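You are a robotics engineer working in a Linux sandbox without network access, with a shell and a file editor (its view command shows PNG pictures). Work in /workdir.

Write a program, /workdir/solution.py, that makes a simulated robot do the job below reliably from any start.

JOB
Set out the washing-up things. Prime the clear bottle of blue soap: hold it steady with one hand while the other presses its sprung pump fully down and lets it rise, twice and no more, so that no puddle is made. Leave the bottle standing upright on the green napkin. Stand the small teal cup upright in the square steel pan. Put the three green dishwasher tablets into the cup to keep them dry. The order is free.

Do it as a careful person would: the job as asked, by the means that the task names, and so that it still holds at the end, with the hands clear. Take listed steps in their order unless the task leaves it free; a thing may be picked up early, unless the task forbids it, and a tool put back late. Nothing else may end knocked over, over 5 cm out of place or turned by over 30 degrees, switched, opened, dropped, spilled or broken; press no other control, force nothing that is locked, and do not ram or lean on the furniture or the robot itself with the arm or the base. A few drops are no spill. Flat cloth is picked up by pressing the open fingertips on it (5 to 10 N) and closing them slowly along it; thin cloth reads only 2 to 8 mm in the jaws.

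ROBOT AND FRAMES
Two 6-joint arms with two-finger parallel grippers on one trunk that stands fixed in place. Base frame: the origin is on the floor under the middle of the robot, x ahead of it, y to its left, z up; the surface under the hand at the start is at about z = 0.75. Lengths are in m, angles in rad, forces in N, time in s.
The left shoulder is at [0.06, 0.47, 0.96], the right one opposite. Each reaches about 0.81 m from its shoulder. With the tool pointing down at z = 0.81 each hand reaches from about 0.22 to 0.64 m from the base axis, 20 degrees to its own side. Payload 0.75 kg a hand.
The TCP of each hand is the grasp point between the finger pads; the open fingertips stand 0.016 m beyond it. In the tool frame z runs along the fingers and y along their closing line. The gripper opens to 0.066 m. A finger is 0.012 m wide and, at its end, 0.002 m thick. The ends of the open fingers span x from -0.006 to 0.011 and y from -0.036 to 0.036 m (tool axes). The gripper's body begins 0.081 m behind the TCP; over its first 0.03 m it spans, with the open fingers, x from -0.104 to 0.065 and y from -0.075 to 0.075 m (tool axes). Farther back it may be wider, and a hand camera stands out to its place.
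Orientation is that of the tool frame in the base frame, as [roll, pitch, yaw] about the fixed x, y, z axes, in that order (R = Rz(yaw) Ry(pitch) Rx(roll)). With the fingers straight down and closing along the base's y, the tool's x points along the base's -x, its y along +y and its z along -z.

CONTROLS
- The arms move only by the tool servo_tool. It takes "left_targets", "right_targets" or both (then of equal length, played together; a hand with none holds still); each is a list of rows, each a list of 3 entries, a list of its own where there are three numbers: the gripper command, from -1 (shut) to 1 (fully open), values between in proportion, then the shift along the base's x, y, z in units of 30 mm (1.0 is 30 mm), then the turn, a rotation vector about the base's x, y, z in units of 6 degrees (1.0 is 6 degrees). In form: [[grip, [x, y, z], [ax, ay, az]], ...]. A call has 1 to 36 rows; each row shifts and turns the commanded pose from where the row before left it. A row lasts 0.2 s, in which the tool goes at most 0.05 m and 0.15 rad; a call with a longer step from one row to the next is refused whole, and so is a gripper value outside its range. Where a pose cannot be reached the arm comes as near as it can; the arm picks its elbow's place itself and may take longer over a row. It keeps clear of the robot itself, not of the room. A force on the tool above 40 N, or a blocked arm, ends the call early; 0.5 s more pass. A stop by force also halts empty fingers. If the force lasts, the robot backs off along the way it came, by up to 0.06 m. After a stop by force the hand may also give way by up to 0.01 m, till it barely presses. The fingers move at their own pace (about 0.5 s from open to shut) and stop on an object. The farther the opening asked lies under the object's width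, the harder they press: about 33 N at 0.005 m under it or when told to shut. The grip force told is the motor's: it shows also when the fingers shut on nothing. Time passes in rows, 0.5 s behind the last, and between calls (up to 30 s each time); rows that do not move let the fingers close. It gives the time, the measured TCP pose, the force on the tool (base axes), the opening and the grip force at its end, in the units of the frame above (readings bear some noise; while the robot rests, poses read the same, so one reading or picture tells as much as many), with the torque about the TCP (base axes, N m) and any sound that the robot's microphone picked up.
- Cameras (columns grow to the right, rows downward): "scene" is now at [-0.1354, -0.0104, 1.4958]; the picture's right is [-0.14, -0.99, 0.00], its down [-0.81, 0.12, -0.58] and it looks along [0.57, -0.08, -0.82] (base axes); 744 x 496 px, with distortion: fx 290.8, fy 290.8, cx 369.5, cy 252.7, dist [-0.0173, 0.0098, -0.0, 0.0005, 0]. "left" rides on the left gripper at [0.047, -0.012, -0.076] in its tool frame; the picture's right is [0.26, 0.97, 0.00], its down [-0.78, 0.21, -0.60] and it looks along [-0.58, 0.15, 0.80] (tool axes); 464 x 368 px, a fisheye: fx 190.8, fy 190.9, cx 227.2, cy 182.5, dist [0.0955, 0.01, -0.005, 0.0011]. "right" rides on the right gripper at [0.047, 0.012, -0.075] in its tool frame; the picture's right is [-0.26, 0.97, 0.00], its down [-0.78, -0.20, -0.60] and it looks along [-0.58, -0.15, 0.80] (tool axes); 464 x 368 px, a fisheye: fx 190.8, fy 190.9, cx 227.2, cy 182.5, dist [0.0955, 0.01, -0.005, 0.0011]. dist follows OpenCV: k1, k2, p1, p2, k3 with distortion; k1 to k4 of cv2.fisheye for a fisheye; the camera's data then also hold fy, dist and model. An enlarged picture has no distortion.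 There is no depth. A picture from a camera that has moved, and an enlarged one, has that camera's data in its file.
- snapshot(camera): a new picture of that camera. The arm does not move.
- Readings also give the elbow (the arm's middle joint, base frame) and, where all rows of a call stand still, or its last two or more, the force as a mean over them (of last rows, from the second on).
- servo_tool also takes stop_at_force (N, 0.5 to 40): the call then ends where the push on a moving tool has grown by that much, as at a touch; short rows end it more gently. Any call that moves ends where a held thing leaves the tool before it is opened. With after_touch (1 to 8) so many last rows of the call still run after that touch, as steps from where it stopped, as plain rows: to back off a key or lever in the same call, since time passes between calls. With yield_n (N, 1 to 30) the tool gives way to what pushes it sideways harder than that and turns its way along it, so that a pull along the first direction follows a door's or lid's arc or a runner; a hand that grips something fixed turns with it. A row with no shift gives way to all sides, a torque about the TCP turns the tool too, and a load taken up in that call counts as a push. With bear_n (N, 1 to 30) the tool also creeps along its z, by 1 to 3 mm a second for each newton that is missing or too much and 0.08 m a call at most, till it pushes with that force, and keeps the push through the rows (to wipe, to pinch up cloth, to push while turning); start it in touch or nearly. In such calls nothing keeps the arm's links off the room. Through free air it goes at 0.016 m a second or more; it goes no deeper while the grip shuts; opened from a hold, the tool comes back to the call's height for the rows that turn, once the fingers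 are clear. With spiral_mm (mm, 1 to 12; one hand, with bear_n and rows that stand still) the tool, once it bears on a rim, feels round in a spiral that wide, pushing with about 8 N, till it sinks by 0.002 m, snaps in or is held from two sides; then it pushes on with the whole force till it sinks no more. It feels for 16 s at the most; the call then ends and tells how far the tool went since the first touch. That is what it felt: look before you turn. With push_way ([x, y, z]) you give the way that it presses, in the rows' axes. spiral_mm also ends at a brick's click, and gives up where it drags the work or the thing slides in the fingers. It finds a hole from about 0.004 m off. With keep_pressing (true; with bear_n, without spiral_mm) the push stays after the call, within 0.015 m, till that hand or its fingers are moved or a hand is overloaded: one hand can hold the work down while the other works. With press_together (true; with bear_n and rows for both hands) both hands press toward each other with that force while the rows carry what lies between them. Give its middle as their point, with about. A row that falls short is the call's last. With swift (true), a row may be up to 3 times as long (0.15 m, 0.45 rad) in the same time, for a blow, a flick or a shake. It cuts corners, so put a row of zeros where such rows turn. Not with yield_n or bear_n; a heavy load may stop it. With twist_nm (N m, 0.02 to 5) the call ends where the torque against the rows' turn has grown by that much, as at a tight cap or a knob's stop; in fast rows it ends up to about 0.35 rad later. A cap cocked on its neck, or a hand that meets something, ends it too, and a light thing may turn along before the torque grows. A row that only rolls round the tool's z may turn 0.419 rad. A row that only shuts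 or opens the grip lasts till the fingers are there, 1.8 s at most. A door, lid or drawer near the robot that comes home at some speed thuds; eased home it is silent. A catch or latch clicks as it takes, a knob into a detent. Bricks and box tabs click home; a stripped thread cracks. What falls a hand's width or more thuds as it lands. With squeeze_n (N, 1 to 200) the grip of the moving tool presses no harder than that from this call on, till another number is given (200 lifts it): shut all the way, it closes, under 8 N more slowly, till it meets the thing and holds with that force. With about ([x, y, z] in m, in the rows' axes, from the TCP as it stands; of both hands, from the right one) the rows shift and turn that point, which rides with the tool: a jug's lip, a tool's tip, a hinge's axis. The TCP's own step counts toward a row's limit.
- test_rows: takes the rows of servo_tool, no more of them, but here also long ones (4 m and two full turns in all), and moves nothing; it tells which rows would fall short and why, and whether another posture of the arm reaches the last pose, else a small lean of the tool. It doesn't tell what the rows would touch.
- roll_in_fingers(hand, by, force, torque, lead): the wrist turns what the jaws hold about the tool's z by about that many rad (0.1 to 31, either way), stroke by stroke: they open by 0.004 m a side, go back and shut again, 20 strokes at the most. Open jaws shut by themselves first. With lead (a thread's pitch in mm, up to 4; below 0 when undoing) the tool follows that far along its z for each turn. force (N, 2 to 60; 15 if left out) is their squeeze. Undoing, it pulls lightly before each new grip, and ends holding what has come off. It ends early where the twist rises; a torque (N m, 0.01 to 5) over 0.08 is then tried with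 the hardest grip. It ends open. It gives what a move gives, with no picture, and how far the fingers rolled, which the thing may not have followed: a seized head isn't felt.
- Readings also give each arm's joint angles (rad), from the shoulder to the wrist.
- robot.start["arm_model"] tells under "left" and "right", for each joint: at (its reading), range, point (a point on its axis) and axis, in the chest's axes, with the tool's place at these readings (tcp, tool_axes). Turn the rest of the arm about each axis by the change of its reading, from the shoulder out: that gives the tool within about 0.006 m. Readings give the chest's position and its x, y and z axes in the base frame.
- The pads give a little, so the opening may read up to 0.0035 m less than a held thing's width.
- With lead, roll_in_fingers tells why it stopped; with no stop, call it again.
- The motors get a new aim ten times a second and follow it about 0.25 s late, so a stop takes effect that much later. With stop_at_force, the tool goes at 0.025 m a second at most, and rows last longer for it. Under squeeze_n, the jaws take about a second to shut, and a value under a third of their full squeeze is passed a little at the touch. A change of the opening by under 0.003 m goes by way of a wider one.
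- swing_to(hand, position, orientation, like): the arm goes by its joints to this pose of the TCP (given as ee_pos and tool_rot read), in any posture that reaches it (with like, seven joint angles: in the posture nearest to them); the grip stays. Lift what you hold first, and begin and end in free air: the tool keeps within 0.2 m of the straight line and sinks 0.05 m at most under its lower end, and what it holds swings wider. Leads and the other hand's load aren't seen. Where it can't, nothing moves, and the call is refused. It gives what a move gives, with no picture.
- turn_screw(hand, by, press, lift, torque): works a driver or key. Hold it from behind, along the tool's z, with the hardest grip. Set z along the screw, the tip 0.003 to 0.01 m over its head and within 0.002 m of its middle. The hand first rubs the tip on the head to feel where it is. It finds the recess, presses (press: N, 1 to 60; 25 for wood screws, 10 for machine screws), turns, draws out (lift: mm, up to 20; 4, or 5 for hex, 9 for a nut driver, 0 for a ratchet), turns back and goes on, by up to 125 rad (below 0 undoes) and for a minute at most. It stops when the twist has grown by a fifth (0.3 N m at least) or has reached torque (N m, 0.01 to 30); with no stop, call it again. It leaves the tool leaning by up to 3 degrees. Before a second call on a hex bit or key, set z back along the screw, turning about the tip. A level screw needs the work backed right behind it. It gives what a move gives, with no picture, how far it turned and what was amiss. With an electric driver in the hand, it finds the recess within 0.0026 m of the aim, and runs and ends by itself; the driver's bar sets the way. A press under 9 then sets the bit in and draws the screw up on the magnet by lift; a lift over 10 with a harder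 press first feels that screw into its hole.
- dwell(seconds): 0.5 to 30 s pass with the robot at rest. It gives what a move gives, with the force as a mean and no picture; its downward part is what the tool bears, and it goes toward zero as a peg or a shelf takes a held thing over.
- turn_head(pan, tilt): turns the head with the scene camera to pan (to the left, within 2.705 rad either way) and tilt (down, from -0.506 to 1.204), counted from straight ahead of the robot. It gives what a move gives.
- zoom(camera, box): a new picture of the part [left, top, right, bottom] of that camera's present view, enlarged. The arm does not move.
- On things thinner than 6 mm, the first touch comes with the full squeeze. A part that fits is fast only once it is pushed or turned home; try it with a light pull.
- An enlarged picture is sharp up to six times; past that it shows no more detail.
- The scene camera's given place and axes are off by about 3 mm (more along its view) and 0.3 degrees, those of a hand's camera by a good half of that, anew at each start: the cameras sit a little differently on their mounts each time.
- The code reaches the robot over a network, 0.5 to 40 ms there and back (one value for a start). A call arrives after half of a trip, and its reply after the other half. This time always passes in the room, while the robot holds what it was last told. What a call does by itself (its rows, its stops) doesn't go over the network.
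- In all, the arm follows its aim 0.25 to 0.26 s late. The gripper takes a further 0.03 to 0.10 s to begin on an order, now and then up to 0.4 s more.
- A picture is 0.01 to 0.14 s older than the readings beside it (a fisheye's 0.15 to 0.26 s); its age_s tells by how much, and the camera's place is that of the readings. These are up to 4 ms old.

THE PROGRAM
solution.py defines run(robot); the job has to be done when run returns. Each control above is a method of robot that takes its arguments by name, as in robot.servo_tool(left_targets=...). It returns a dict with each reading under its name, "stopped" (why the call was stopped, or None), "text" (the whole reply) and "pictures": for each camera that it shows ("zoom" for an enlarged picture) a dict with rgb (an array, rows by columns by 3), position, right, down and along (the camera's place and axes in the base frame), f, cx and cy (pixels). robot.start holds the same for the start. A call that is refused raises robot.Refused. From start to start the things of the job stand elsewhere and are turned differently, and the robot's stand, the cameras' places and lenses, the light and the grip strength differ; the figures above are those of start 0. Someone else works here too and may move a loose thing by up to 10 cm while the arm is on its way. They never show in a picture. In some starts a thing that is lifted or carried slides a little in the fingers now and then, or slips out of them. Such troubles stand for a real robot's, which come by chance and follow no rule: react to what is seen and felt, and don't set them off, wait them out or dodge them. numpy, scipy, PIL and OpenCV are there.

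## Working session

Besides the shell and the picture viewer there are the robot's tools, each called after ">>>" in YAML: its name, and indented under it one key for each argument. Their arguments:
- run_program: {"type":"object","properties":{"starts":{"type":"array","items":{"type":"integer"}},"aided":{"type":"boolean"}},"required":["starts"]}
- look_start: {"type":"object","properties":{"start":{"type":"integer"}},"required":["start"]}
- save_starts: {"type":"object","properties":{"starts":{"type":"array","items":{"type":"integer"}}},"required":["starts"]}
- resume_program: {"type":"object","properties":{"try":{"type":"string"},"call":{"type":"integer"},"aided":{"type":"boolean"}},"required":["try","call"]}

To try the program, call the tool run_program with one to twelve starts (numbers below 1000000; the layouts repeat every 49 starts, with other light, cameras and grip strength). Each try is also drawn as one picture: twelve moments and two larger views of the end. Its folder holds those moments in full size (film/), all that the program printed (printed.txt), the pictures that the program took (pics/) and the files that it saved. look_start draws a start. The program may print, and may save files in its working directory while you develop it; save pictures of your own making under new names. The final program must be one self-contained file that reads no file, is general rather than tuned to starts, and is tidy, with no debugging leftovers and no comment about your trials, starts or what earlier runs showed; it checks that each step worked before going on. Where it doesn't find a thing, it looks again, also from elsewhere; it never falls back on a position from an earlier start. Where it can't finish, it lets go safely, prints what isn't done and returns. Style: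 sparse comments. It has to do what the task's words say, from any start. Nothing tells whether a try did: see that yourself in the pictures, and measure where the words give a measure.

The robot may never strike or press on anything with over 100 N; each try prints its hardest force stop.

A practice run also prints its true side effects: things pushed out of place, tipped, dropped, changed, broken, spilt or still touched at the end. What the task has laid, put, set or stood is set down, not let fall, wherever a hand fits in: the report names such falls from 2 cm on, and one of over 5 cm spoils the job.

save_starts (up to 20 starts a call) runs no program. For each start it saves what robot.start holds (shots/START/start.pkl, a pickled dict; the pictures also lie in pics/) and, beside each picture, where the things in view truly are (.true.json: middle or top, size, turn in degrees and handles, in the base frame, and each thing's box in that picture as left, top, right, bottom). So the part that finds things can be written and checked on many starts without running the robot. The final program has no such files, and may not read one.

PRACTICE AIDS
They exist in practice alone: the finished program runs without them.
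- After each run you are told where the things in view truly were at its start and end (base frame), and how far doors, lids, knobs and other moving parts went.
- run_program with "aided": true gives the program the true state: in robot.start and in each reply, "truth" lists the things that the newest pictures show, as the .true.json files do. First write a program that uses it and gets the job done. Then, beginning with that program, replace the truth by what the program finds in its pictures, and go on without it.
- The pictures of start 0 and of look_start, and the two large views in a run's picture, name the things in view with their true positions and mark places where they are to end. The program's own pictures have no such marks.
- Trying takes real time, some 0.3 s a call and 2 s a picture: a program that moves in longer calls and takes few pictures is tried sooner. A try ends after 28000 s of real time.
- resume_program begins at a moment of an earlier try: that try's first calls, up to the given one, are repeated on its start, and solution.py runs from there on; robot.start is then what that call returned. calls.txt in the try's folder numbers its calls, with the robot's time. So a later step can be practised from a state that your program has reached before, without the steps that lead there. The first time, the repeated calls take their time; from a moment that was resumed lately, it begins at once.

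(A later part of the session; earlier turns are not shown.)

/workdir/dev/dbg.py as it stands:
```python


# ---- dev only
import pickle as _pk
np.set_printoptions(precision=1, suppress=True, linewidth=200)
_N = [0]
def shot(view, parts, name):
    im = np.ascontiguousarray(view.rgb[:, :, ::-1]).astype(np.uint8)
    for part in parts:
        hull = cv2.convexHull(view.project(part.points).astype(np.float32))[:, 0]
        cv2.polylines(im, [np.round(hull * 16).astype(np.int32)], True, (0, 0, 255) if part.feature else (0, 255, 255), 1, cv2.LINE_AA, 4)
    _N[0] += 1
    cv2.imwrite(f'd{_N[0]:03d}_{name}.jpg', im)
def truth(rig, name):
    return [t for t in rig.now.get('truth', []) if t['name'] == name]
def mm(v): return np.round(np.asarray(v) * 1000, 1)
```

```bash
cd /workdir; ls; ls src dev; wc -l src/*.py; cat dev/build.sh
```

```text
dev
pics
runs
shots
solution.py
src
start0
dev:
an1.py
brief.sh
build.sh
cache0.pkl
cache1.pkl
cmp.txt
colstat.py
dbg.py
e1.py
e10.py
e11.py
e12.py
e13.py
e14.py
e15.py
e16.py
e17.py
e18.py
e19.py
e2.py
e20.py
e21.py
e22.py
e23.py
e24.py
e25.py
e26.py
e3.py
e4.py
e5.py
e6.py
e7.py
e8.py
e9.py
f0.txt
f1.txt
far.py
far2.py
geo.py
geo2.py
geo3.py
geo4.py
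hooked.py
lib0.py
lock.py
m0.png
m12.png
m24.png
m36.png
mk22.sh
mont.py
mount_test.py
nap.py
only_bottle.py
p0.txt
p0_old.txt
p1.txt
p1_old.txt
pan_fit.py
plan2.py
plan3.py
plan4.py
plan5.py
plan_test.py
pnp.py
resume.py
see_all.py
see_cmp.py
see_low.py
see_show.py
see_test.py
show.py
src_ctx8_before
summ.py
surv.py
t1.py
t10.py
t11.py
t12.py
t13.py
t14.py
t15.py
t16.py
t17.py
t18.py
t6.py
t7.py
t8.py
t9.py
tab_cache.py
tab_show.py
tab_test.py
tabfit.py
tabfit2.py
trace.py
truth_survey.py
v.png
v1.png
vis0.py

src:
a_core.py
b_plan.py
c_see.py
d_job.py
  562 src/a_core.py
  363 src/b_plan.py
  193 src/c_see.py
  413 src/d_job.py
 1531 total
cd /workdir
case $1 in
trace) cat src/a_core.py src/b_plan.py src/c_see.py src/d_job.py dev/dbg.py dev/trace.py > solution.py;;
final) cat src/a_core.py src/b_plan.py src/c_see.py src/d_job.py > solution.py;;
esac
python -c "import ast; ast.parse(open('solution.py').read())"
```

```bash
cd /workdir; cat src/a_core.py
```

```text
"""Prime the soap bottle, stand it on the napkin, put the tablets in the cup and the cup in the pan."""
from collections import namedtuple
from copy import copy
from functools import lru_cache, partial
from itertools import islice, product

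import cv2
import numpy as np
from scipy.ndimage import gaussian_filter1d, map_coordinates
from scipy.spatial import cKDTree
from scipy.spatial.transform import Rotation

TABLE = 0.75
UP = np.array([0.0, 0.0, 1.0])
DEG = np.pi / 180


class Trouble(Exception):
    """A step did not work out; the caller looks again and retries."""


def norm(v):
    return float(np.linalg.norm(v))


def wrap(angle, period=2 * np.pi):
    return (angle + period / 2) % period - period / 2


def level(azimuth):
    return np.array([np.cos(azimuth), np.sin(azimuth), 0.0])


def bearing(v):
    return float(np.arctan2(v[1], v[0]))


def at_height(p, z):
    return np.array([p[0], p[1], z])


def turn(vector):
    return Rotation.from_rotvec(vector).as_matrix()


def turn_of(R):
    return Rotation.from_matrix(R).as_rotvec()


def about(axis, angle):
    c, s = np.cos(angle), np.sin(angle)
    i, j = (axis + 1) % 3, (axis + 2) % 3
    R = np.eye(3)
    R[i, i], R[i, j], R[j, i], R[j, j] = c, -s, s, c
    return R


# ---------------------------------------------------------------- arms

SHOULDER = {"left": np.array([0.06, 0.47, 0.96]), "right": np.array([0.06, -0.47, 0.96])}
MIRROR = {"left": -1, "right": 1}
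UPPER_ARM, FOREARM, HAND, ELBOW_BEND = 0.3059, 0.3, 0.1998, 0.1974
JOINT_LOW = np.array([-3.05, -1.81, 0.04, -3.05, -1.83, -3.05])
JOINT_HIGH = np.array([3.05, 1.22, 3.10, 3.05, 2.19, 3.05])
FRICTION_LAG = np.array([0.0035, 0.019, 0.010, 0.006, 0.006, 0.006])
LEVEL_TOOL = np.array([[0.0, 0.0, 1.0], [0.0, 1.0, 0.0], [-1.0, 0.0, 0.0]])
OPEN = 0.066
TIP = np.array([0.004, 0.0, 0.0155])


def tool(azimuth, pitch, roll=0.0):
    """Fingers along the azimuth, pitched down from level; with roll pi the camera is on top."""
    return about(2, azimuth) @ about(1, pitch) @ LEVEL_TOOL @ about(2, roll)


def forward(side, q):
    s = MIRROR[side]
    upper, fore = q[1] + ELBOW_BEND, q[1] + q[2]
    waist = about(2, s * q[0])
    wrist = waist @ [UPPER_ARM * np.sin(upper) + FOREARM * np.sin(fore), 0,
                     UPPER_ARM * np.cos(upper) + FOREARM * np.cos(fore)]
    R = waist @ about(1, fore - np.pi / 2) @ about(0, s * q[3]) @ about(1, q[4]) @ about(0, s * q[5]) @ LEVEL_TOOL
    return SHOULDER[side] + wrist + HAND * R[:, 2], R


def stretch(side, p, R):
    return norm(p - HAND * R[:, 2] - SHOULDER[side])


def inverse(side, p, R, bend):
    """Joint angles for a tool pose, with the wrist bent down (+1) or up (-1)."""
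    s = MIRROR[side]
    w = p - HAND * R[:, 2] - SHOULDER[side]
    span = min(norm(w), UPPER_ARM + FOREARM - 1e-4)
    slope = np.arctan2(np.hypot(w[0], w[1]), w[2])
    upper = slope - np.arccos((UPPER_ARM ** 2 + span ** 2 - FOREARM ** 2) / (2 * UPPER_ARM * span))
    fore = slope + np.arccos((FOREARM ** 2 + span ** 2 - UPPER_ARM ** 2) / (2 * FOREARM * span))
    M = (about(2, bearing(w)) @ about(1, fore - np.pi / 2)).T @ R @ LEVEL_TOOL.T
    return np.array([s * bearing(w), upper - ELBOW_BEND, fore - upper + ELBOW_BEND,
                     s * np.arctan2(bend * M[1, 0], -bend * M[2, 0]), bend * np.arccos(np.clip(M[0, 0], -1, 1)),
                     s * np.arctan2(bend * M[0, 1], bend * M[0, 2])])


def finger(width, sign, *sections):
    """Points round a finger at some distances from its tip, in tool axes."""
    return np.array([[x, sign * (width / 2 + y), TIP[2] - d] for d in sections
                     for x in np.linspace(-0.0006 - 0.36 * d, 0.0089 + 0.205 * d, 3)
                     for y in (0.09 * d, 0.0025 + 0.4 * d)])


class Arm:
    def __init__(self, rig, side):
        self.rig, self.side = rig, side
        self.lag = np.zeros(6)
        self.opening = OPEN
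        self.mount = np.zeros(3)
        self.load = None

    def read(self, name):
        return np.array(self.rig.now[f"{self.side}_{name}"], float)

    @property
    def p(self):
        return self.read("ee_pos")

    @property
    def R(self):
        return Rotation.from_euler("xyz", self.read("tool_rot")).as_matrix()

    @property
    def q(self):
        return np.delete(self.read("joint angles"), 2)

    @property
    def bend(self):
        return 1 if self.q[4] > 0 else -1

    @property
    def width(self):
        return float(self.read("grip_width"))

    @property
    def empty(self):
        return self.width < 0.001

    def send(self, rows, **options):
        """Play rows, and keep track of where each joint stands within its friction play."""
        before = self.q
        p, R = forward(self.side, before + self.lag)
        for _, shift, spin in rows:
            p, R = p + 0.03 * np.array(shift), turn(6 * DEG * np.array(spin)) @ R
        stopped = self.rig.call("servo_tool", **{self.side + "_targets": rows}, **options)["stopped"]
        play = wrap(inverse(self.side, p, R, self.bend) - self.q)
        self.lag = np.zeros(6) if stopped else np.clip(play, -FRICTION_LAG, FRICTION_LAG)
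        return stopped

    def row(self, shift=(0, 0, 0), spin=(0, 0, 0)):
        grip = float(np.clip(2 * self.opening / OPEN - 1, -1, 1))
        return [grip, [float(v) / 0.03 for v in shift], [float(v) / (6 * DEG) for v in spin]]

    def move(self, p, R=None, step=0.024, **options):
        """Go in a straight line, slowly when stretched out, leading each joint by its friction lag."""
        p0, R0 = self.p, self.R
        spin = np.zeros(3) if R is None else turn_of(R @ R0.T)
        count = int(np.ceil(max(norm(p - p0) / step, norm(spin) / 0.1, 1)))
        q, lag = inverse(self.side, p0, R0, self.bend), self.lag
        aim = forward(self.side, q + lag)
        rows = []
        for t in np.arange(1, count + 1) / count:
            q, before = inverse(self.side, p0 + t * (p - p0), turn(t * spin) @ R0, self.bend), q
            change = wrap(q - before)
            lag, old_lag = np.where(np.abs(change) > 0.002 / count, np.sign(change) * FRICTION_LAG, lag), lag
            aim, last = forward(self.side, q + lag), aim
            shift, twist = aim[0] - last[0], turn_of(aim[1] @ last[1].T)
            haste = np.abs(change + lag - old_lag)[1:3].max() / (0.01 + 2 * max(0, 0.56 - stretch(self.side, *last)))
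            parts = int(np.ceil(max(norm(shift) / 0.045, norm(twist) / 0.14, haste, 1)))
            rows += [self.row(shift / parts, twist / parts)] * parts
        for i in range(0, len(rows), 36):
            stopped = self.send(rows[i:i + 36], **options)
            if stopped:
                return stopped
        self.lag = lag
        return None

    def go(self, p, R=None, step=0.024, within=None):
        """A move through free air, repeated until the reading is close enough."""
        R = self.R if R is None else R
        for _ in range(3):
            stopped = self.move(p, R, step)
            if stopped:
                raise Trouble(f"the {self.side} arm was stopped: {stopped}")
            if within is None or norm(self.p - p) < within:
                return

    def swing(self, goal):
        """Go by the joints to these angles, in short stretches so that the way is known."""
        start = self.q
        count = int(np.abs(goal - start).max() / 1.2) + 1
        for t in np.arange(1, count + 1) / count:
            q = start + t * (goal - start)
            p, R = forward(self.side, q)
            reply = self.rig.call("swing_to", hand=self.side, position=p.tolist(), like=np.insert(q, 2, 0).tolist(),
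                                  orientation=Rotation.from_matrix(R).as_euler("xyz").tolist())
            if reply["stopped"]:
                raise Trouble(f"the {self.side} arm was stopped: {reply['stopped']}")
        self.lag = np.sign(goal - start) * FRICTION_LAG

    def press(self, force, seconds=2.0, **options):
        """Creep straight down until the tool bears with this force."""
        return self.send([self.row()] * round(seconds / 0.2), bear_n=force, push_way=[0, 0, -1], **options)

    def rise(self, height):
        """Lift by at least this much, also when the command lies below the tool after a push."""
        goal = self.p[2] + height
        for _ in range(12):
            missing = goal - self.p[2]
            if missing < 0.002:
                return
            self.send([self.row(UP * (missing + 0.006) / 3)] * 3)
        raise Trouble(f"the {self.side} arm does not rise")

    def sink(self, z):
        """Come down to this height in short steps, so as not to pass it."""
        for _ in range(int((self.p[2] - z) / 0.002) + 3):
            if self.p[2] < z + 0.001 or self.empty:
                return
            self.send([self.row(-0.002 * UP)])

    def jaws(self, opening, **options):
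        self.opening = opening
        self.send([self.row()], **options)
        return self.width

    def look(self, target, radius):
        """An enlarged picture of a ball round the target, with the fingers masked out."""
        view = self.rig.zoom(self.side, self.camera(), target, radius)
        view.position = view.position - self.R @ self.mount
        for sign in (-1, 1):
            view.hide(finger(self.width, sign, 0, 0.06) @ self.R.T + self.p)
        if self.load is not None:
            view.hide(self.load @ self.R.T + self.p)
        return view

    def camera(self):
        start = self.rig.start
        view = View(start["pictures"][self.side])
        R = self.R @ Rotation.from_euler("xyz", start[self.side + "_tool_rot"]).as_matrix().T
        view.position = self.p + R @ (view.position - start[self.side + "_ee_pos"])
        view.axes = R @ view.axes
        return view

    def find_mount(self):
        """The camera sits a little off its given place; the fingertips in its picture show how far."""
        view = self.rig.zoom(self.side, self.camera(), self.p + self.R @ TIP, 0.055)

        def shape(x):
            return [Part((finger(self.width, sign, *span) + x) @ self.R.T + self.p, feature, hiders)
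                    for span, feature, pair in (((0, 0.045), "black", ([2], [3])), ((0.044, 0.05), None, ([], [])))
                    for sign, hiders in zip((1, -1), pair)]

        guesses = 0.003 * np.vstack([np.zeros(3), np.eye(3), -np.eye(3)])
        fits = [fit(view, shape, guess, [0.003] * 3, (14, 8, 4, 2)) for guess in guesses]
        x, quality = max(fits, key=lambda result: result[1])
        if quality > 0.7 and norm(x) < 0.008:
            self.mount = x


class Rig:
    def __init__(self, robot):
        self.robot = robot
        self.start = robot.start
        self.now = dict(robot.start)
        self.scene = View(robot.start["pictures"]["scene"])
        self.left, self.right = Arm(self, "left"), Arm(self, "right")

    def call(self, name, **arguments):
        try:
            reply = getattr(self.robot, name)(**arguments)
        except self.robot.Refused as refusal:
            raise Trouble(f"{name} was refused: {refusal}") from None
        self.now.update(reply)
        return reply

    def zoom(self, name, camera, target, radius):
        ball = np.vstack([np.eye(3), -np.eye(3)]) @ camera.axes.T * radius + target
        return self.enlarge(name, camera, ball[[0, 1, 3, 4]])

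    def enlarge(self, name, camera, points):
        uv = camera.project(points)
        low = np.clip(uv.min(0), 0, camera.size - 40)
        high = np.clip(uv.max(0), low + 30, camera.size - 1)
        return View(self.call("zoom", camera=name, box=[int(v) for v in (*low, *high)])["pictures"]["zoom"])


# ---------------------------------------------------------------- pictures

Part = namedtuple("Part", "points feature hiders", defaults=(None, ()))


class View:
    def __init__(self, picture):
        self.rgb = np.asarray(picture["rgb"], np.float32)
        self.size = np.array(self.rgb.shape[1::-1])
        self.position = np.array(picture["position"], float)
        u, _, v = np.linalg.svd(np.column_stack([picture[k] for k in ("right", "down", "along")]))
        self.axes = u @ v
        self.f = np.array([picture["f"], picture.get("fy", picture["f"])])
        self.centre = np.array([picture["cx"], picture["cy"]])
        self.model, self.dist = picture.get("model"), picture.get("dist")
        self.hidden = np.zeros(self.rgb.shape[:2], bool)
        self.features = {}

    def project(self, points):
        x, y, z = ((np.atleast_2d(points) - self.position) @ self.axes).T
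        if self.model == "fisheye":
            r = np.hypot(x, y) + 1e-12
            angle = np.arctan2(r, z)
            scale = angle * np.polyval([*self.dist[::-1], 1], angle ** 2) / r
        else:
            scale = 1 / np.maximum(z, 0.005)
            if self.model:
                scale = scale * np.polyval([self.dist[1], self.dist[0], 1], (x * x + y * y) * scale ** 2)
        return np.column_stack([x * scale, y * scale]) * self.f + self.centre

    def on_plane(self, uv, z):
        """Where pixels of an enlarged picture meet the level plane at z."""
        uv = np.atleast_2d(uv)
        rays = np.column_stack([(uv - self.centre) / self.f, np.ones(len(uv))]) @ self.axes.T
        return self.position + rays * ((z - self.position[2]) / rays[:, 2:])

    def pixels(self, length, at):
        return length * self.f[0] / max((at - self.position) @ self.axes[:, 2], 0.02)

    def covered(self, points, border=4):
        """The pixels within the points' outline, and a border round it."""
        hull = cv2.convexHull(np.round(self.project(points)).astype(np.int32))
        mask = cv2.fillConvexPoly(np.zeros(self.hidden.shape, np.uint8), hull, 1)
        return cv2.polylines(mask, [hull], True, 1, 2 * border + 1) > 0

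    def hide(self, points):
        self.hidden |= self.covered(points)

    def shows(self, uv):
        x, y = np.clip(np.round(uv).astype(int), 0, self.size - 1).T
        return (uv > 3).all(1) & (uv < self.size - 4).all(1) & ~self.hidden[y, x]

    def feature(self, name):
        if name not in self.features:
            self.features[name] = cv2.GaussianBlur(colour(self.rgb, name), (0, 0), 0.8)
        return self.features[name]


def colour(rgb, name):
    """How much each pixel looks like the named surface."""
    r, g, b = np.moveaxis(rgb, -1, 0)
    total = r + g + b + 30
    if name == "white":
        return 0.5 * np.log(np.minimum(np.minimum(r, g), b) + 40)
    if name == "black":
        return -0.5 * np.log(np.maximum(np.maximum(r, g), b) + 40)
    if name == "blue":
        return 2 * (b - np.maximum(r, g)) / total
    if name == "teal":
        return np.minimum((g + b - 2 * r) / total, 0.25)
    if name == "green":
        return 2 * (2 * g - r - b) / total
    if name == "green or white":
        return 0.3 * np.log(g + 40) + 2 * np.minimum((g - r) / total, 0.04)
    raise ValueError(name)


def sample(image, uv):
    return map_coordinates(image, [uv[..., 1], uv[..., 0]], order=1, mode="nearest")


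def outline(view, parts, index, gap):
    """Evenly spaced visible points on a convex part's outline: corner pairs, shares, pixels and normals."""
    uv = view.project(parts[index].points)
    a = cv2.convexHull(uv.astype(np.float32), returnPoints=False).ravel()
    b = np.roll(a, -1)
    side = uv[b] - uv[a]
    length = np.hypot(*side.T) + 1e-9
    end = np.cumsum(length)
    along = np.arange(gap / 2, end[-1], max(gap, end[-1] / 400))
    k = np.searchsorted(end, along)
    share = (1 - (end[k] - along) / length[k])[:, None]
    pixel = uv[a[k]] + share * side[k]
    normal = side[k][:, ::-1] * [1, -1] / length[k, None]
    normal *= np.sign(np.sum((pixel - uv[a].mean(0)) * normal))
    keep = view.shows(pixel)
    for hider in parts[index].hiders:
        hull = cv2.convexHull(view.project(parts[hider].points).astype(np.float32))
        keep &= np.array([cv2.pointPolygonTest(hull, tuple(map(float, p)), True) < -3 for p in pixel], bool)
    return a[k][keep], b[k][keep], share[keep], pixel[keep], normal[keep]


def edges(image, pixel, normal, reach):
    """How far along each normal the image steps down most, and whether it clearly does."""
    offset = np.arange(-reach - 1.5, reach + 1.6, 0.5)
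    line = pixel[:, None] + offset[:, None] * normal[:, None]
    aside = (normal[:, ::-1] * [1.5, -1.5])[:, None]
    profile = (sample(image, line) + sample(image, line + aside) + sample(image, line - aside)) / 3
    drop, offset = profile[:, :-4] - profile[:, 4:], offset[2:-2]
    peak = (drop[:, 1:-1] >= drop[:, :-2]) & (drop[:, 1:-1] > drop[:, 2:])
    score = np.where(peak, drop[:, 1:-1], 0) * np.exp(-0.5 * (offset[1:-1] / reach) ** 2)
    rows, k = np.arange(len(pixel)), score.argmax(1) + 1
    before, here, after = drop[rows, k - 1], drop[rows, k], drop[rows, k + 1]
    distance = offset[k] + 0.25 * (before - after) / np.minimum(before - 2 * here + after, -1e-9)
    return distance, (score.max(1) > 0) & (here > 0.03)


def fit(view, shape, x0, sigma, reaches=(10, 6, 3, 2), gap=4):
    """Fit the outlines of shape(x) to the picture. Gives x and the share of the outline that was found."""
    x0, sigma = np.array(x0, float), np.array(sigma, float)
    x = x0.copy()
    for reach in reaches:
        parts, found, total = shape(x), [], 0
        for i, part in enumerate(parts):
            if part.feature:
                a, b, share, pixel, normal = outline(view, parts, i, gap)
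                total += len(a)
                if len(a):
                    distance, ok = edges(view.feature(part.feature), pixel, normal, reach)
                    found.append((i, a[ok], b[ok], share[ok], normal[ok], (pixel + distance[:, None] * normal)[ok]))
        if sum(len(f[1]) for f in found) < 8:
            return x, 0.0

        def misfit(y):
            now = shape(y)
            return np.concatenate([
                np.sum((view.project(now[i].points[a] * (1 - share) + now[i].points[b] * share) - edge) * normal, 1)
                for i, a, b, share, normal, edge in found])

        for _ in range(4):
            r = misfit(x)
            J = np.column_stack([(misfit(x + 0.01 * e) - r) / 0.01 for e in np.diag(sigma)])
            weight = 1 / (1 + (r / max(0.7, reach / 4)) ** 2) / 9
            H = J.T @ (J * weight[:, None]) + np.eye(len(x))
            x = x - sigma * np.linalg.solve(H, J.T @ (weight * r) + (x - x0) / sigma)
    return x, float(np.sum(np.abs(misfit(x)) < 1.5) / total)


def search(view, parts, reach, depths=(1,)):
    """For each depth, the shift across the view that lays the parts' outlines best on the picture; the best first."""
    middle = parts[0].points.mean(0)
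    span = int(min(view.pixels(reach, middle), 150)) // 2 * 2 + 2
    shifts = np.arange(-span, span + 1, 2)
    nearness = 1 - 0.15 * (shifts[:, None] ** 2 + shifts ** 2) / span ** 2
    slopes = {name: [np.pad(g * ~view.hidden, span)
                     for g in np.gradient(cv2.GaussianBlur(view.feature(name), (0, 0), 2))]
              for name in {part.feature for part in parts} - {None}}
    found = []
    for depth in depths:
        away = (middle - view.position) * (depth - 1)
        moved = [part._replace(points=part.points + away) for part in parts]
        score, count = np.zeros(nearness.shape), 10
        for i, part in enumerate(moved):
            if part.feature:
                pixel, normal = outline(view, moved, i, 6)[3:]
                for (x, y), (nx, ny) in zip(np.round(pixel).astype(int), normal):
                    gy, gx = (g[y:y + 2 * span + 1:2, x:x + 2 * span + 1:2] for g in slopes[part.feature])
                    score += np.clip(-(gx * nx + gy * ny) - 0.5 * np.abs(gx * ny - gy * nx), 0, 0.02)
                count += len(pixel)
        score *= nearness / count
        row, column = np.unravel_index(score.argmax(), score.shape)
        found.append((score.max(), away + view.axes[:, :2] @ shifts[[column, row]] / view.pixels(1, middle + away)))
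    return [shift for _, shift in sorted(found, key=lambda result: -result[0])]


def locate(view, shape, x0, sigma, reach):
    """The pose of a thing within reach of x0; None if its outline is not found."""
    steps = int(np.clip(reach / norm(x0[:3] - view.position) / 0.04, 2, 5))
    for shift in search(view, shape(x0), reach, 1 + 0.05 * np.arange(-steps, steps + 1)):
        x, quality = fit(view, shape, x0 + pose(shift), sigma)
        if quality > 0.5:
            return x
    return None


# ---------------------------------------------------------------- the things
# A pose is [x, y, z, lean about x, lean about y, yaw] of the collar's middle, the cup's rim or a tablet's top.

COLLAR_Z, BOTTLE_RADIUS, BOTTLE_TOP, PUMP_TOP, STROKE, SPOUT = 0.144, 0.039, 0.013, 0.05, 0.013, 0.062
CUP_HEIGHT, CUP_RADIUS = 0.075, 0.0317
TABLET = np.array([0.036, 0.026, 0.016])
TABLET_SIZES = (TABLET, TABLET[[0, 2, 1]], TABLET[[1, 2, 0]])  # flat, on edge, on end
PAN_HALF, PAN_HEIGHT, NAPKIN_HALF = 0.105, 0.045, 0.15


def ring(radius, z):
    angle = np.arange(40) * np.pi / 20
    return np.column_stack([radius * np.cos(angle), radius * np.sin(angle), np.full(40, z)])


def drum(radius, low, high):
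    return np.vstack([ring(radius, low), ring(radius, high)])


def rounded(a, b, radius, z):
    angle = ((np.arange(4)[:, None] + np.linspace(0, 1, 5)) * np.pi / 2).ravel()
    corner = np.repeat([[1, 1], [-1, 1], [-1, -1], [1, -1]], 5, 0) * [a - radius, b - radius]
    return np.column_stack([corner + radius * np.column_stack([np.cos(angle), np.sin(angle)]), np.full(20, z)])


def frame(x):
    return turn([x[3], x[4], 0]) @ about(2, x[5])


def placed(parts, x):
    R = frame(x)
    return [part._replace(points=part.points @ R.T + x[:3]) for part in parts]


def pose(p, yaw=0.0):
    return np.array([*p, 0, 0, yaw], float)


NOZZLE = np.vstack([ring(0.0055, 0.02), ring(0.0045, 0.061)])[:, [2, 0, 1]] + [0, 0, 0.038]
BOTTLE_PARTS = [Part(drum(0.031, -0.008, 0.009), "white", [1, 4, 6]),
                Part(drum(0.021, 0.031, 0.0475), "white", [0, 2, 4, 6]),
                Part(drum(0.0186, 0.0478, 0.0488), "black"),
                Part(drum(0.0367, -0.1405, -0.0805), "blue", [0, 1, 6]),
                Part(drum(0.011, 0.009, 0.031)),
                Part(ring(0.031, 0.009), "white", [1, 4, 6]),
                Part(NOZZLE)]
CUP_PARTS = [Part(np.vstack([ring(CUP_RADIUS - 0.001, 0), ring(CUP_RADIUS, -0.002),
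                             ring(0.0278, -0.072), ring(0.026, -CUP_HEIGHT)]), "teal")]
TABLET_PARTS = [Part(np.vstack([rounded(0.0165, 0.0114, 0.0015, 0), rounded(0.018, 0.0129, 0.003, -0.002),
                                rounded(0.018, 0.0129, 0.003, -0.004)]), "green")]


def bottle_shape(x):
    """A seventh number is how far the pump is down."""
    down = x[6] * UP if len(x) > 6 else 0
    return placed([part._replace(points=part.points - down) if i in (1, 2, 6) else part
                   for i, part in enumerate(BOTTLE_PARTS)], x)


def cup_shape(x):
    return placed(CUP_PARTS, x)


def tablet_shape(x):
    return placed(TABLET_PARTS, x)


def tablet_size(tablet):
    return min(TABLET_SIZES, key=lambda size: abs(TABLE + size[2] - tablet[2]))


def box_shape(size, feature, x):
    """A tablet's whole outline, for one that does not show a clear green top."""
    a, b, height = size - 0.001
    return placed([Part(np.vstack([rounded(a / 2, b / 2, 0.003, -0.0005 - z) for z in (0, height)]), feature)], x)


def pan_shape(x):
    return placed([Part(rounded(PAN_HALF, PAN_HALF, 0.02, 0), "white")], x)


def napkin_shape(x):
    return placed([Part(rounded(NAPKIN_HALF, NAPKIN_HALF, 0.001, 0), "green")], x)
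```

```bash
cd /workdir; cat src/d_job.py
```

```text
# ---------------------------------------------------------------- the job

Kind = namedtuple("Kind", "name shapes radius sigma widths")
BOTTLE = Kind("the bottle", [bottle_shape], 0.07, [0.01, 0.01, 0.01, 0.07, 0.07, 1e-4], (0.033, 0.046))
CUP = Kind("the cup", [cup_shape], 0.055, [0.01, 0.01, 0.01, 0.02, 0.02, 1e-4], (0.001, 0.008))
TAB = Kind("the tablet", [tablet_shape], 0.028, [0.01, 0.01, 0.01, 0.005, 0.005, 0.2], (0.012, 0.042))

REST = {side: inverse(side, np.array([0.28, -0.4 * s, 1.1]), tool(0.3 * s, np.pi / 2), 1) for side, s in MIRROR.items()}
LOOKOUT = {side: inverse(side, np.array([0.4, -0.15 * s, 1.1]), tool(0.5 * s, 1.1), 1) for side, s in MIRROR.items()}
SHOULDER_JOINT = np.eye(6)[1]
SAG = 0.008
DROP_DEPTHS = (0.017, 0.014, 0.008)
TABLET_RELAY = np.array([0.3, 0.06, TABLE + TABLET[2]])
BOTTLE_RELAY = np.array([0.36, -0.05, TABLE + COLLAR_Z])


def tablet_kind(tablet):
    size = tablet_size(tablet)
    boxes = [partial(box_shape, size, feature) for feature in ("green or white", "white")]
    return TAB._replace(shapes=TAB.shapes + boxes if size is TABLET else boxes)


class Job:
    def __init__(self, robot):
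        self.rig = Rig(robot)
        self.arms = {"left": self.rig.left, "right": self.rig.right}
        self.layout = Layout()
        self.presses = self.stowed = 0
        self.engaged = {}
        self.tablet_grip = None
        self.tries_left = {self.bottle_step: 10, self.tablet_step: 14, self.bottle_relay: 6, self.cup_step: 5}

    # Moving and looking

    def travel(self, arm, goal):
        """Swing to these joint angles, with the arm raised on the way if it would pass close to something."""
        def room(*stops):
            poses = [forward(arm.side, q) for a, b in zip(stops, stops[1:]) for q in np.linspace(a, b, 16)]
            return min(min(self.layout.room(arm.side, p, R, OPEN), p[2] - TABLE - 0.02) for p, R in poses)

        start = arm.q
        need = min(0.06, room(start, start), room(goal, goal)) - 0.006
        ways = [(start, start - first * SHOULDER_JOINT, goal - last * SHOULDER_JOINT, goal)
                for first, last in ((0, 0), (0, 0.25), (0.25, 0), (0.25, 0.25), (0, 0.5), (0.5, 0), (0.5, 0.5))]
        way = next((way for way in ways if room(*way) > need), ways[-1])
        for before, q in zip(way, way[1:]):
            if norm(q - before) > 0.1:
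                arm.swing(q)

    def clear_hands(self):
        """Let go of whatever a step has left half done, all but a tablet in the air, and park the arms."""
        if self.tablet_grip and not self.holds(self.rig.left, TAB):
            self.tablet_grip = self.rig.left.load = None
        while self.engaged:
            side, (grip, thing) = self.engaged.popitem()
            arm = self.arms[side]
            self.layout.failures.append((side, arm.R))
            if arm.load is None:
                arm.jaws(grip.width)
            arm.rise(0.01)
            arm.go(*within_reach(side, arm.p + frame(thing) @ grip.way[0], arm.R))
        for side, arm in self.arms.items():
            self.travel(arm, REST[side])

    def scene(self):
        return self.rig.enlarge("scene", self.rig.scene, WORK_AREA)

    def loose_tablets(self):
        return 3 - self.stowed - bool(self.tablet_grip)

    def missing(self):
        names = [f"the {name}" for name in THINGS if getattr(self.layout, name) is None]
        return names + ["a tablet"] * (len(self.layout.tablets) < self.loose_tablets())

    def survey(self):
        """Find the things with the scene camera, and what that misses with the hands' cameras."""
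        before, view = self.layout, self.scene()
        self.layout = layout = read_layout(view, self.loose_tablets())
        layout.failures = before.failures
        layout.clutter += [(middle, radius) for middle, radius in before.clutter
                           if not view.shows(view.project(middle + ring(radius / 2, 0))).all()]
        self.stowed = min(self.stowed, 3 - len(layout.tablets))
        for side in ("right", "left"):
            if self.missing():
                arm = self.arms[side]
                self.travel(arm, LOOKOUT[side])
                view = arm.look(np.array([0.45, arm.p[1] / 3, TABLE]), 0.33)
                complete(layout, read_layout(view, self.loose_tablets()))
                self.travel(arm, REST[side])

    def spot(self, arm, thing, kind, reach):
        view = arm.look(thing[:3], kind.radius + reach)
        for shape in kind.shapes:
            seen = locate(view, shape, thing[:6], kind.sigma, reach)
            if seen is not None:
                return seen
        raise Trouble(f"{kind.name} is not where it was")

    def check_place(self, thing, kind, tolerance):
        """A hand's camera cannot tell a small shift of the thing from the arm's own error; the scene camera can."""
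        now = settle(self.scene(), kind.shapes[0], thing, 0.05)
        if now is not None and norm(now[:2] - thing[:2]) > tolerance:
            raise Trouble(f"{kind.name} has been moved")

    def approach(self, grip, thing):
        bend = np.sign(posture(grip.side, *grip.pose(thing))[1][4])
        self.travel(self.arms[grip.side], inverse(grip.side, *grip.stage(thing, grip.way[0] + 0.012 * UP), bend))
        self.engaged[grip.side] = (grip, thing)

    def home_in(self, grip, thing, kind):
        """Come down to a grip in stages, each corrected by the hand's camera. Gives the thing as the arm reads it."""
        arm = self.arms[grip.side]
        self.approach(grip, thing)
        for i, shift in enumerate(grip.way):
            for _ in range(3):
                arm.go(*grip.stage(thing, shift), step=0.012)
                thing = self.spot(arm, thing, kind, 0.012 if i else 0.04)
                if norm((grip.stage(thing, shift)[0] - arm.p)[:2]) < 0.003 + 0.12 * norm(shift):
                    break
        arm.go(*grip.pose(thing), step=0.008)
        return thing

    def withdraw(self, grip, thing):
        for shift in grip.way[1::-1]:
            self.arms[grip.side].go(*grip.stage(thing, shift), step=0.015)
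        del self.engaged[grip.side]

    # Carrying

    def holds(self, arm, kind):
        return kind.widths[0] < arm.width < kind.widths[1]

    def check_hold(self, arm, kind):
        if not self.holds(arm, kind):
            raise Trouble(f"{kind.name} is not in the fingers")

    def take(self, grip, thing, kind):
        arm = self.arms[grip.side]
        arm.jaws(grip.width)
        seen = self.home_in(grip, thing, kind)
        arm.jaws(0.0)
        self.check_hold(arm, kind)
        return seen

    def hover(self, grip, place, lift, kind):
        arm = self.arms[grip.side]
        arm.go(*grip.stage(place, lift * UP), step=0.015, within=0.005)
        self.check_hold(arm, kind)

    def slide(self, grip):
        """How far the bottle has slid down in the fingers; nan if the hand's camera does not find it."""
        arm = self.arms[grip.side]
        tip, axes = arm.p + arm.R @ TIP, arm.R @ grip.R.T
        view = arm.look(tip - 0.025 * UP, 0.09)
        for swing in (0, 0.3, -0.3):
            lean = swing * arm.R[:, 1]
            held = np.array([*(tip - turn(lean) @ axes @ grip.offset), *lean[:2], bearing(axes[:, 0])])
            seen = locate(view, bottle_shape, held, BOTTLE.sigma, 0.03)
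            if seen is not None:
                return (tip - seen[:3]) @ frame(seen)[:, 2] - grip.offset[2]
        return np.nan

    def lower(self, grip, place, kind):
        """Bring a thing down to its place. If it slips out first, the fingers go no lower."""
        arm = self.arms[grip.side]
        slide = self.slide(grip) if kind is BOTTLE else np.nan
        if np.isfinite(slide):  # by the measured height, as a push could work the pump or ruck the napkin
            p, R = grip.pose(place, (slide + SAG) * UP)
            if arm.p[2] > p[2] + 0.006:
                arm.move(p + 0.006 * UP, R, step=0.01)
            arm.sink(p[2])
        elif not arm.empty:
            arm.move(*grip.pose(place, 0.008 * UP), step=0.01)
            if not arm.empty:
                arm.press(2, 2.6)

    def set_down(self, grip, place, kind):
        """The bottle's head can catch on a rising finger, so the jaws feel whether it has come along."""
        arm = self.arms[grip.side]
        for _ in range(3):
            self.lower(grip, place, kind)
            arm.jaws(grip.width)
            if kind is not BOTTLE:
                arm.rise(0.008)
                break
            arm.go(*grip.stage(place, grip.way[1]), step=0.015, within=0.008)
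            if arm.jaws(0.0) < 0.01:
                break
        self.withdraw(grip, place)

    def carry(self, plan, kind, review=None):
        """Take a thing along its places; review may choose another goal from above the planned one."""
        grip, (start, _, goal) = plan.grip, plan.places
        error = self.take(grip, start, kind) - start
        if kind in (BOTTLE, CUP) and norm(error[:2]) > 0.015:
            self.check_place(start, kind, 0.015)
        try:
            for place in plan.places:
                self.hover(grip, place + error, plan.lift, kind)
                if kind is BOTTLE and self.slide(grip) > 0.008 and self.layout.space(place, start) > BOTTLE_RADIUS:
                    goal = place  # to be taken anew from here
                    break
            if review and (other := review(grip, goal)) is not None:
                goal = other
                self.hover(grip, goal + error, plan.lift, kind)
        except Trouble:
            arm = self.arms[grip.side]
            if not arm.empty:  # however badly it is held, put it back
                arm.move(*grip.stage(start + error, plan.lift * UP), step=0.015)
                self.set_down(grip, start + error, kind)
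            raise
        self.set_down(grip, goal + error, kind)

    def follow_pan(self, grip, goal):
        layout, pan = self.layout, find_pan(self.scene())
        if pan is None or norm(pan[:2] - layout.pan[:2]) < 0.01:
            return None
        layout.pan = pan
        options = ranked((cost + grip.cost(layout, place, 0.01, layout.cup), place)
                         for cost, place in pan_places(layout) if abs(wrap(place[5] - goal[5])) < 0.8)
        if not options:
            raise Trouble("the pan has been moved")
        return options[0][1]

    # Priming

    def pump(self, holder, bottle):
        """The bottle's pose as the holding hand sees it, with the depth of the pump as a seventh number."""
        view = holder.look(bottle[:3], 0.08)
        sigma = [0.005, 0.005, 0.005, 0.03, 0.03, 1e-4, 0.01]
        fits = [fit(view, bottle_shape, [*bottle[:6], down], sigma, (14, 8, 4, 2)) for down in (0, STROKE / 2, STROKE)]
        seen, quality = max(fits, key=lambda result: result[1])
        if quality < 0.5:
            raise Trouble("the pump is not in sight")
        return seen

    def steady(self, hold):
        """Bear on the bottle; see that both fingertips are on its shoulder and that it has kept its place."""
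        holder = self.arms[hold.side]
        holder.jaws(hold.width)
        bottle = self.home_in(hold, self.layout.bottle, BOTTLE)
        holder.press(10, keep_pressing=True)
        bottle = self.pump(holder, bottle)
        for side in (-0.5, 0.5):
            x, y, z = (holder.p + holder.R @ (TIP + [0, side * holder.width, 0]) - bottle[:3]) @ frame(bottle)
            if np.hypot(x, y) > BOTTLE_RADIUS or abs(z - hold.offset[2]) > 0.003:
                raise Trouble("the bottle is not held")
        self.check_place(self.layout.bottle, BOTTLE, 0.007)
        return bottle

    def prime(self, hold, push):
        holder, presser = self.arms[hold.side], self.arms[push.side]
        presser.jaws(0.0)
        held = self.steady(hold)
        top = held[6]
        bottle = self.home_in(push, self.layout.bottle, BOTTLE)
        while True:
            self.presses += 1
            for force in (17, 22, 27):
                presser.press(force, keep_pressing=True)
                held = self.pump(holder, held)
                if held[6] - top > STROKE - 0.001:
                    break
            if held[6] - top < 0.7 * STROKE:
                self.presses -= 1
                raise Trouble("the pump did not go down")
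            presser.rise(STROKE + 0.015)
            held = self.pump(holder, held)
            if held[6] - top > 0.003:
                raise Trouble("the pump did not rise")
            if self.presses == 2:
                break
            bottle = self.spot(presser, bottle, BOTTLE, 0.012)
            presser.go(*push.pose(bottle), step=0.008)
        self.withdraw(push, bottle)
        self.travel(presser, REST[push.side])
        holder.rise(0.01)
        self.withdraw(hold, held)

    # Tablets

    def fetch(self, grip, tablet, drop):
        seen = self.take(grip, tablet, tablet_kind(tablet))
        self.layout.tablets = [other for other in self.layout.tablets if other is not tablet]
        p, R = grip.pose(tablet)
        self.tablet_grip, self.rig.left.load = grip, (box_shape(tablet_size(tablet), None, tablet)[0].points - p) @ R
        self.hover(grip, seen, 0.06, TAB)
        self.deliver(drop)

    def deliver(self, drop):
        """Release the tablet inside the cup; the jaws open only a little, as wider ones would wedge there."""
        arm = self.rig.left
        cup = self.home_in(drop, self.layout.cup, CUP)
        self.check_hold(arm, TAB)
        for _ in range(3):
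            arm.jaws(arm.width + 0.0055)
            arm.jaws(0.006)
            if not self.holds(arm, TAB):
                break
            arm.rise(0.006)
        else:
            raise Trouble("the tablet stays in the fingers")
        self.tablet_grip = arm.load = None
        self.stowed += 1
        self.withdraw(drop, cup)

    def lay_down(self):
        grip, layout = self.tablet_grip, self.layout
        options = ranked((cost + grip.cost(layout, place, 0.01), place)
                         for cost, place in halfway_places(layout, None, TABLET_RELAY, 0.05))
        if not options:
            raise Trouble("there is no room for the tablet")
        place = options[0][1]
        self.approach(grip, place)
        self.set_down(grip, place + pose(0.012 * UP), TAB)
        self.tablet_grip = self.rig.left.load = None

    # Choosing the next step

    def bottle_to_do(self):
        layout = self.layout
        if layout.bottle is None or layout.napkin is None:
            return False
        return self.presses < 2 or layout.on_napkin(layout.bottle) < 0.075

    def bottle_step(self):
        layout = self.layout
        if not self.bottle_to_do():
            return None
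        if self.presses < 2 and layout.ready_to_prime():
            _, hold, push = plan_priming(layout)
            if hold:
                return partial(self.prime, hold, push)
        plan = plan_bottle(layout, priming_places(layout) if self.presses < 2 else napkin_places(layout))
        return plan and partial(self.carry, plan, BOTTLE)

    def bottle_relay(self):
        """Where one grip cannot bring the bottle to its place, it first goes where it is easier to take."""
        layout = self.layout
        if not self.bottle_to_do() or not self.tries_left[self.bottle_step]:
            return None
        places = [(cost, place) for cost, place in halfway_places(layout, layout.bottle, BOTTLE_RELAY, 0.06)
                  if norm(place[:2] - layout.bottle[:2]) > 0.025]
        plan = plan_bottle(layout, places) or plan_bottle(layout, places, LOADED_REACH)
        return plan and partial(self.carry, plan, BOTTLE)

    def tablet_step(self):
        layout, drop = self.layout, None
        if layout.cup is not None:
            _, drop = next(dropping_grips(layout, DROP_DEPTHS[min(self.stowed, 2)]), (None, None))
        if not drop:
            return None
        if self.tablet_grip:
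            return partial(self.deliver, drop)
        options = ranked((cost, grip, tablet) for tablet in layout.tablets
                         for cost, grip in islice(tablet_grips(layout, tablet, ["left"], (0, 2)), 1))
        if options:
            return partial(self.fetch, *options[0][1:], drop)
        for off_middle, tablet in product((0.0, 0.22), layout.tablets):
            places = halfway_places(layout, tablet, at_height(TABLET_RELAY, tablet[2]), 0.05)
            grips = tablet_grips(layout, tablet, self.arms, range(4), off_middle)
            plan = plan_carry(layout, tablet, grips, places, partial(over_the_pan, tablet))
            if plan:
                return partial(self.carry, plan, tablet_kind(tablet))
        return None

    def cup_step(self):
        layout = self.layout
        if layout.cup is None or layout.pan is None or layout.in_pan(layout.cup):
            return None
        plan = plan_carry(layout, layout.cup, cup_grips(layout), pan_places(layout), partial(over_the_pan, layout.cup))
        return plan and partial(self.carry, plan, CUP, self.follow_pan)

    def next_step(self):
        for choose in [self.tablet_step] if self.tablet_grip else self.tries_left:
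            step = self.tries_left[choose] and choose()
            if step:
                self.tries_left[choose] -= 1
                return step
        return self.tablet_grip and self.lay_down

    def undone(self):
        layout = self.layout
        stands = layout.bottle is not None and layout.on_napkin(layout.bottle) > 0.05
        checks = {f"the pump was pressed {self.presses} of 2 times": self.presses == 2,
                  "the bottle does not stand on the napkin": stands,
                  f"{self.stowed} of 3 tablets are in the cup": self.stowed == 3,
                  "the cup does not stand in the pan": layout.cup is not None and layout.in_pan(layout.cup)}
        lost = [f"{name} was not found" for name in self.missing()]
        return [text for text, done in checks.items() if not done] + lost

    def run(self):
        for attempt in range(40):
            try:
                self.clear_hands()
                if attempt == 0:
                    for arm in self.arms.values():
                        arm.find_mount()
                self.survey()
                step = self.next_step()
                if not step:
                    break
                step()
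            except Trouble as trouble:
                print(f"Looking again: {trouble}.")
        undone = self.undone()
        print("Not done: " + "; ".join(undone) + "." if undone else "Done.")


def run(robot):
    Job(robot).run()
```

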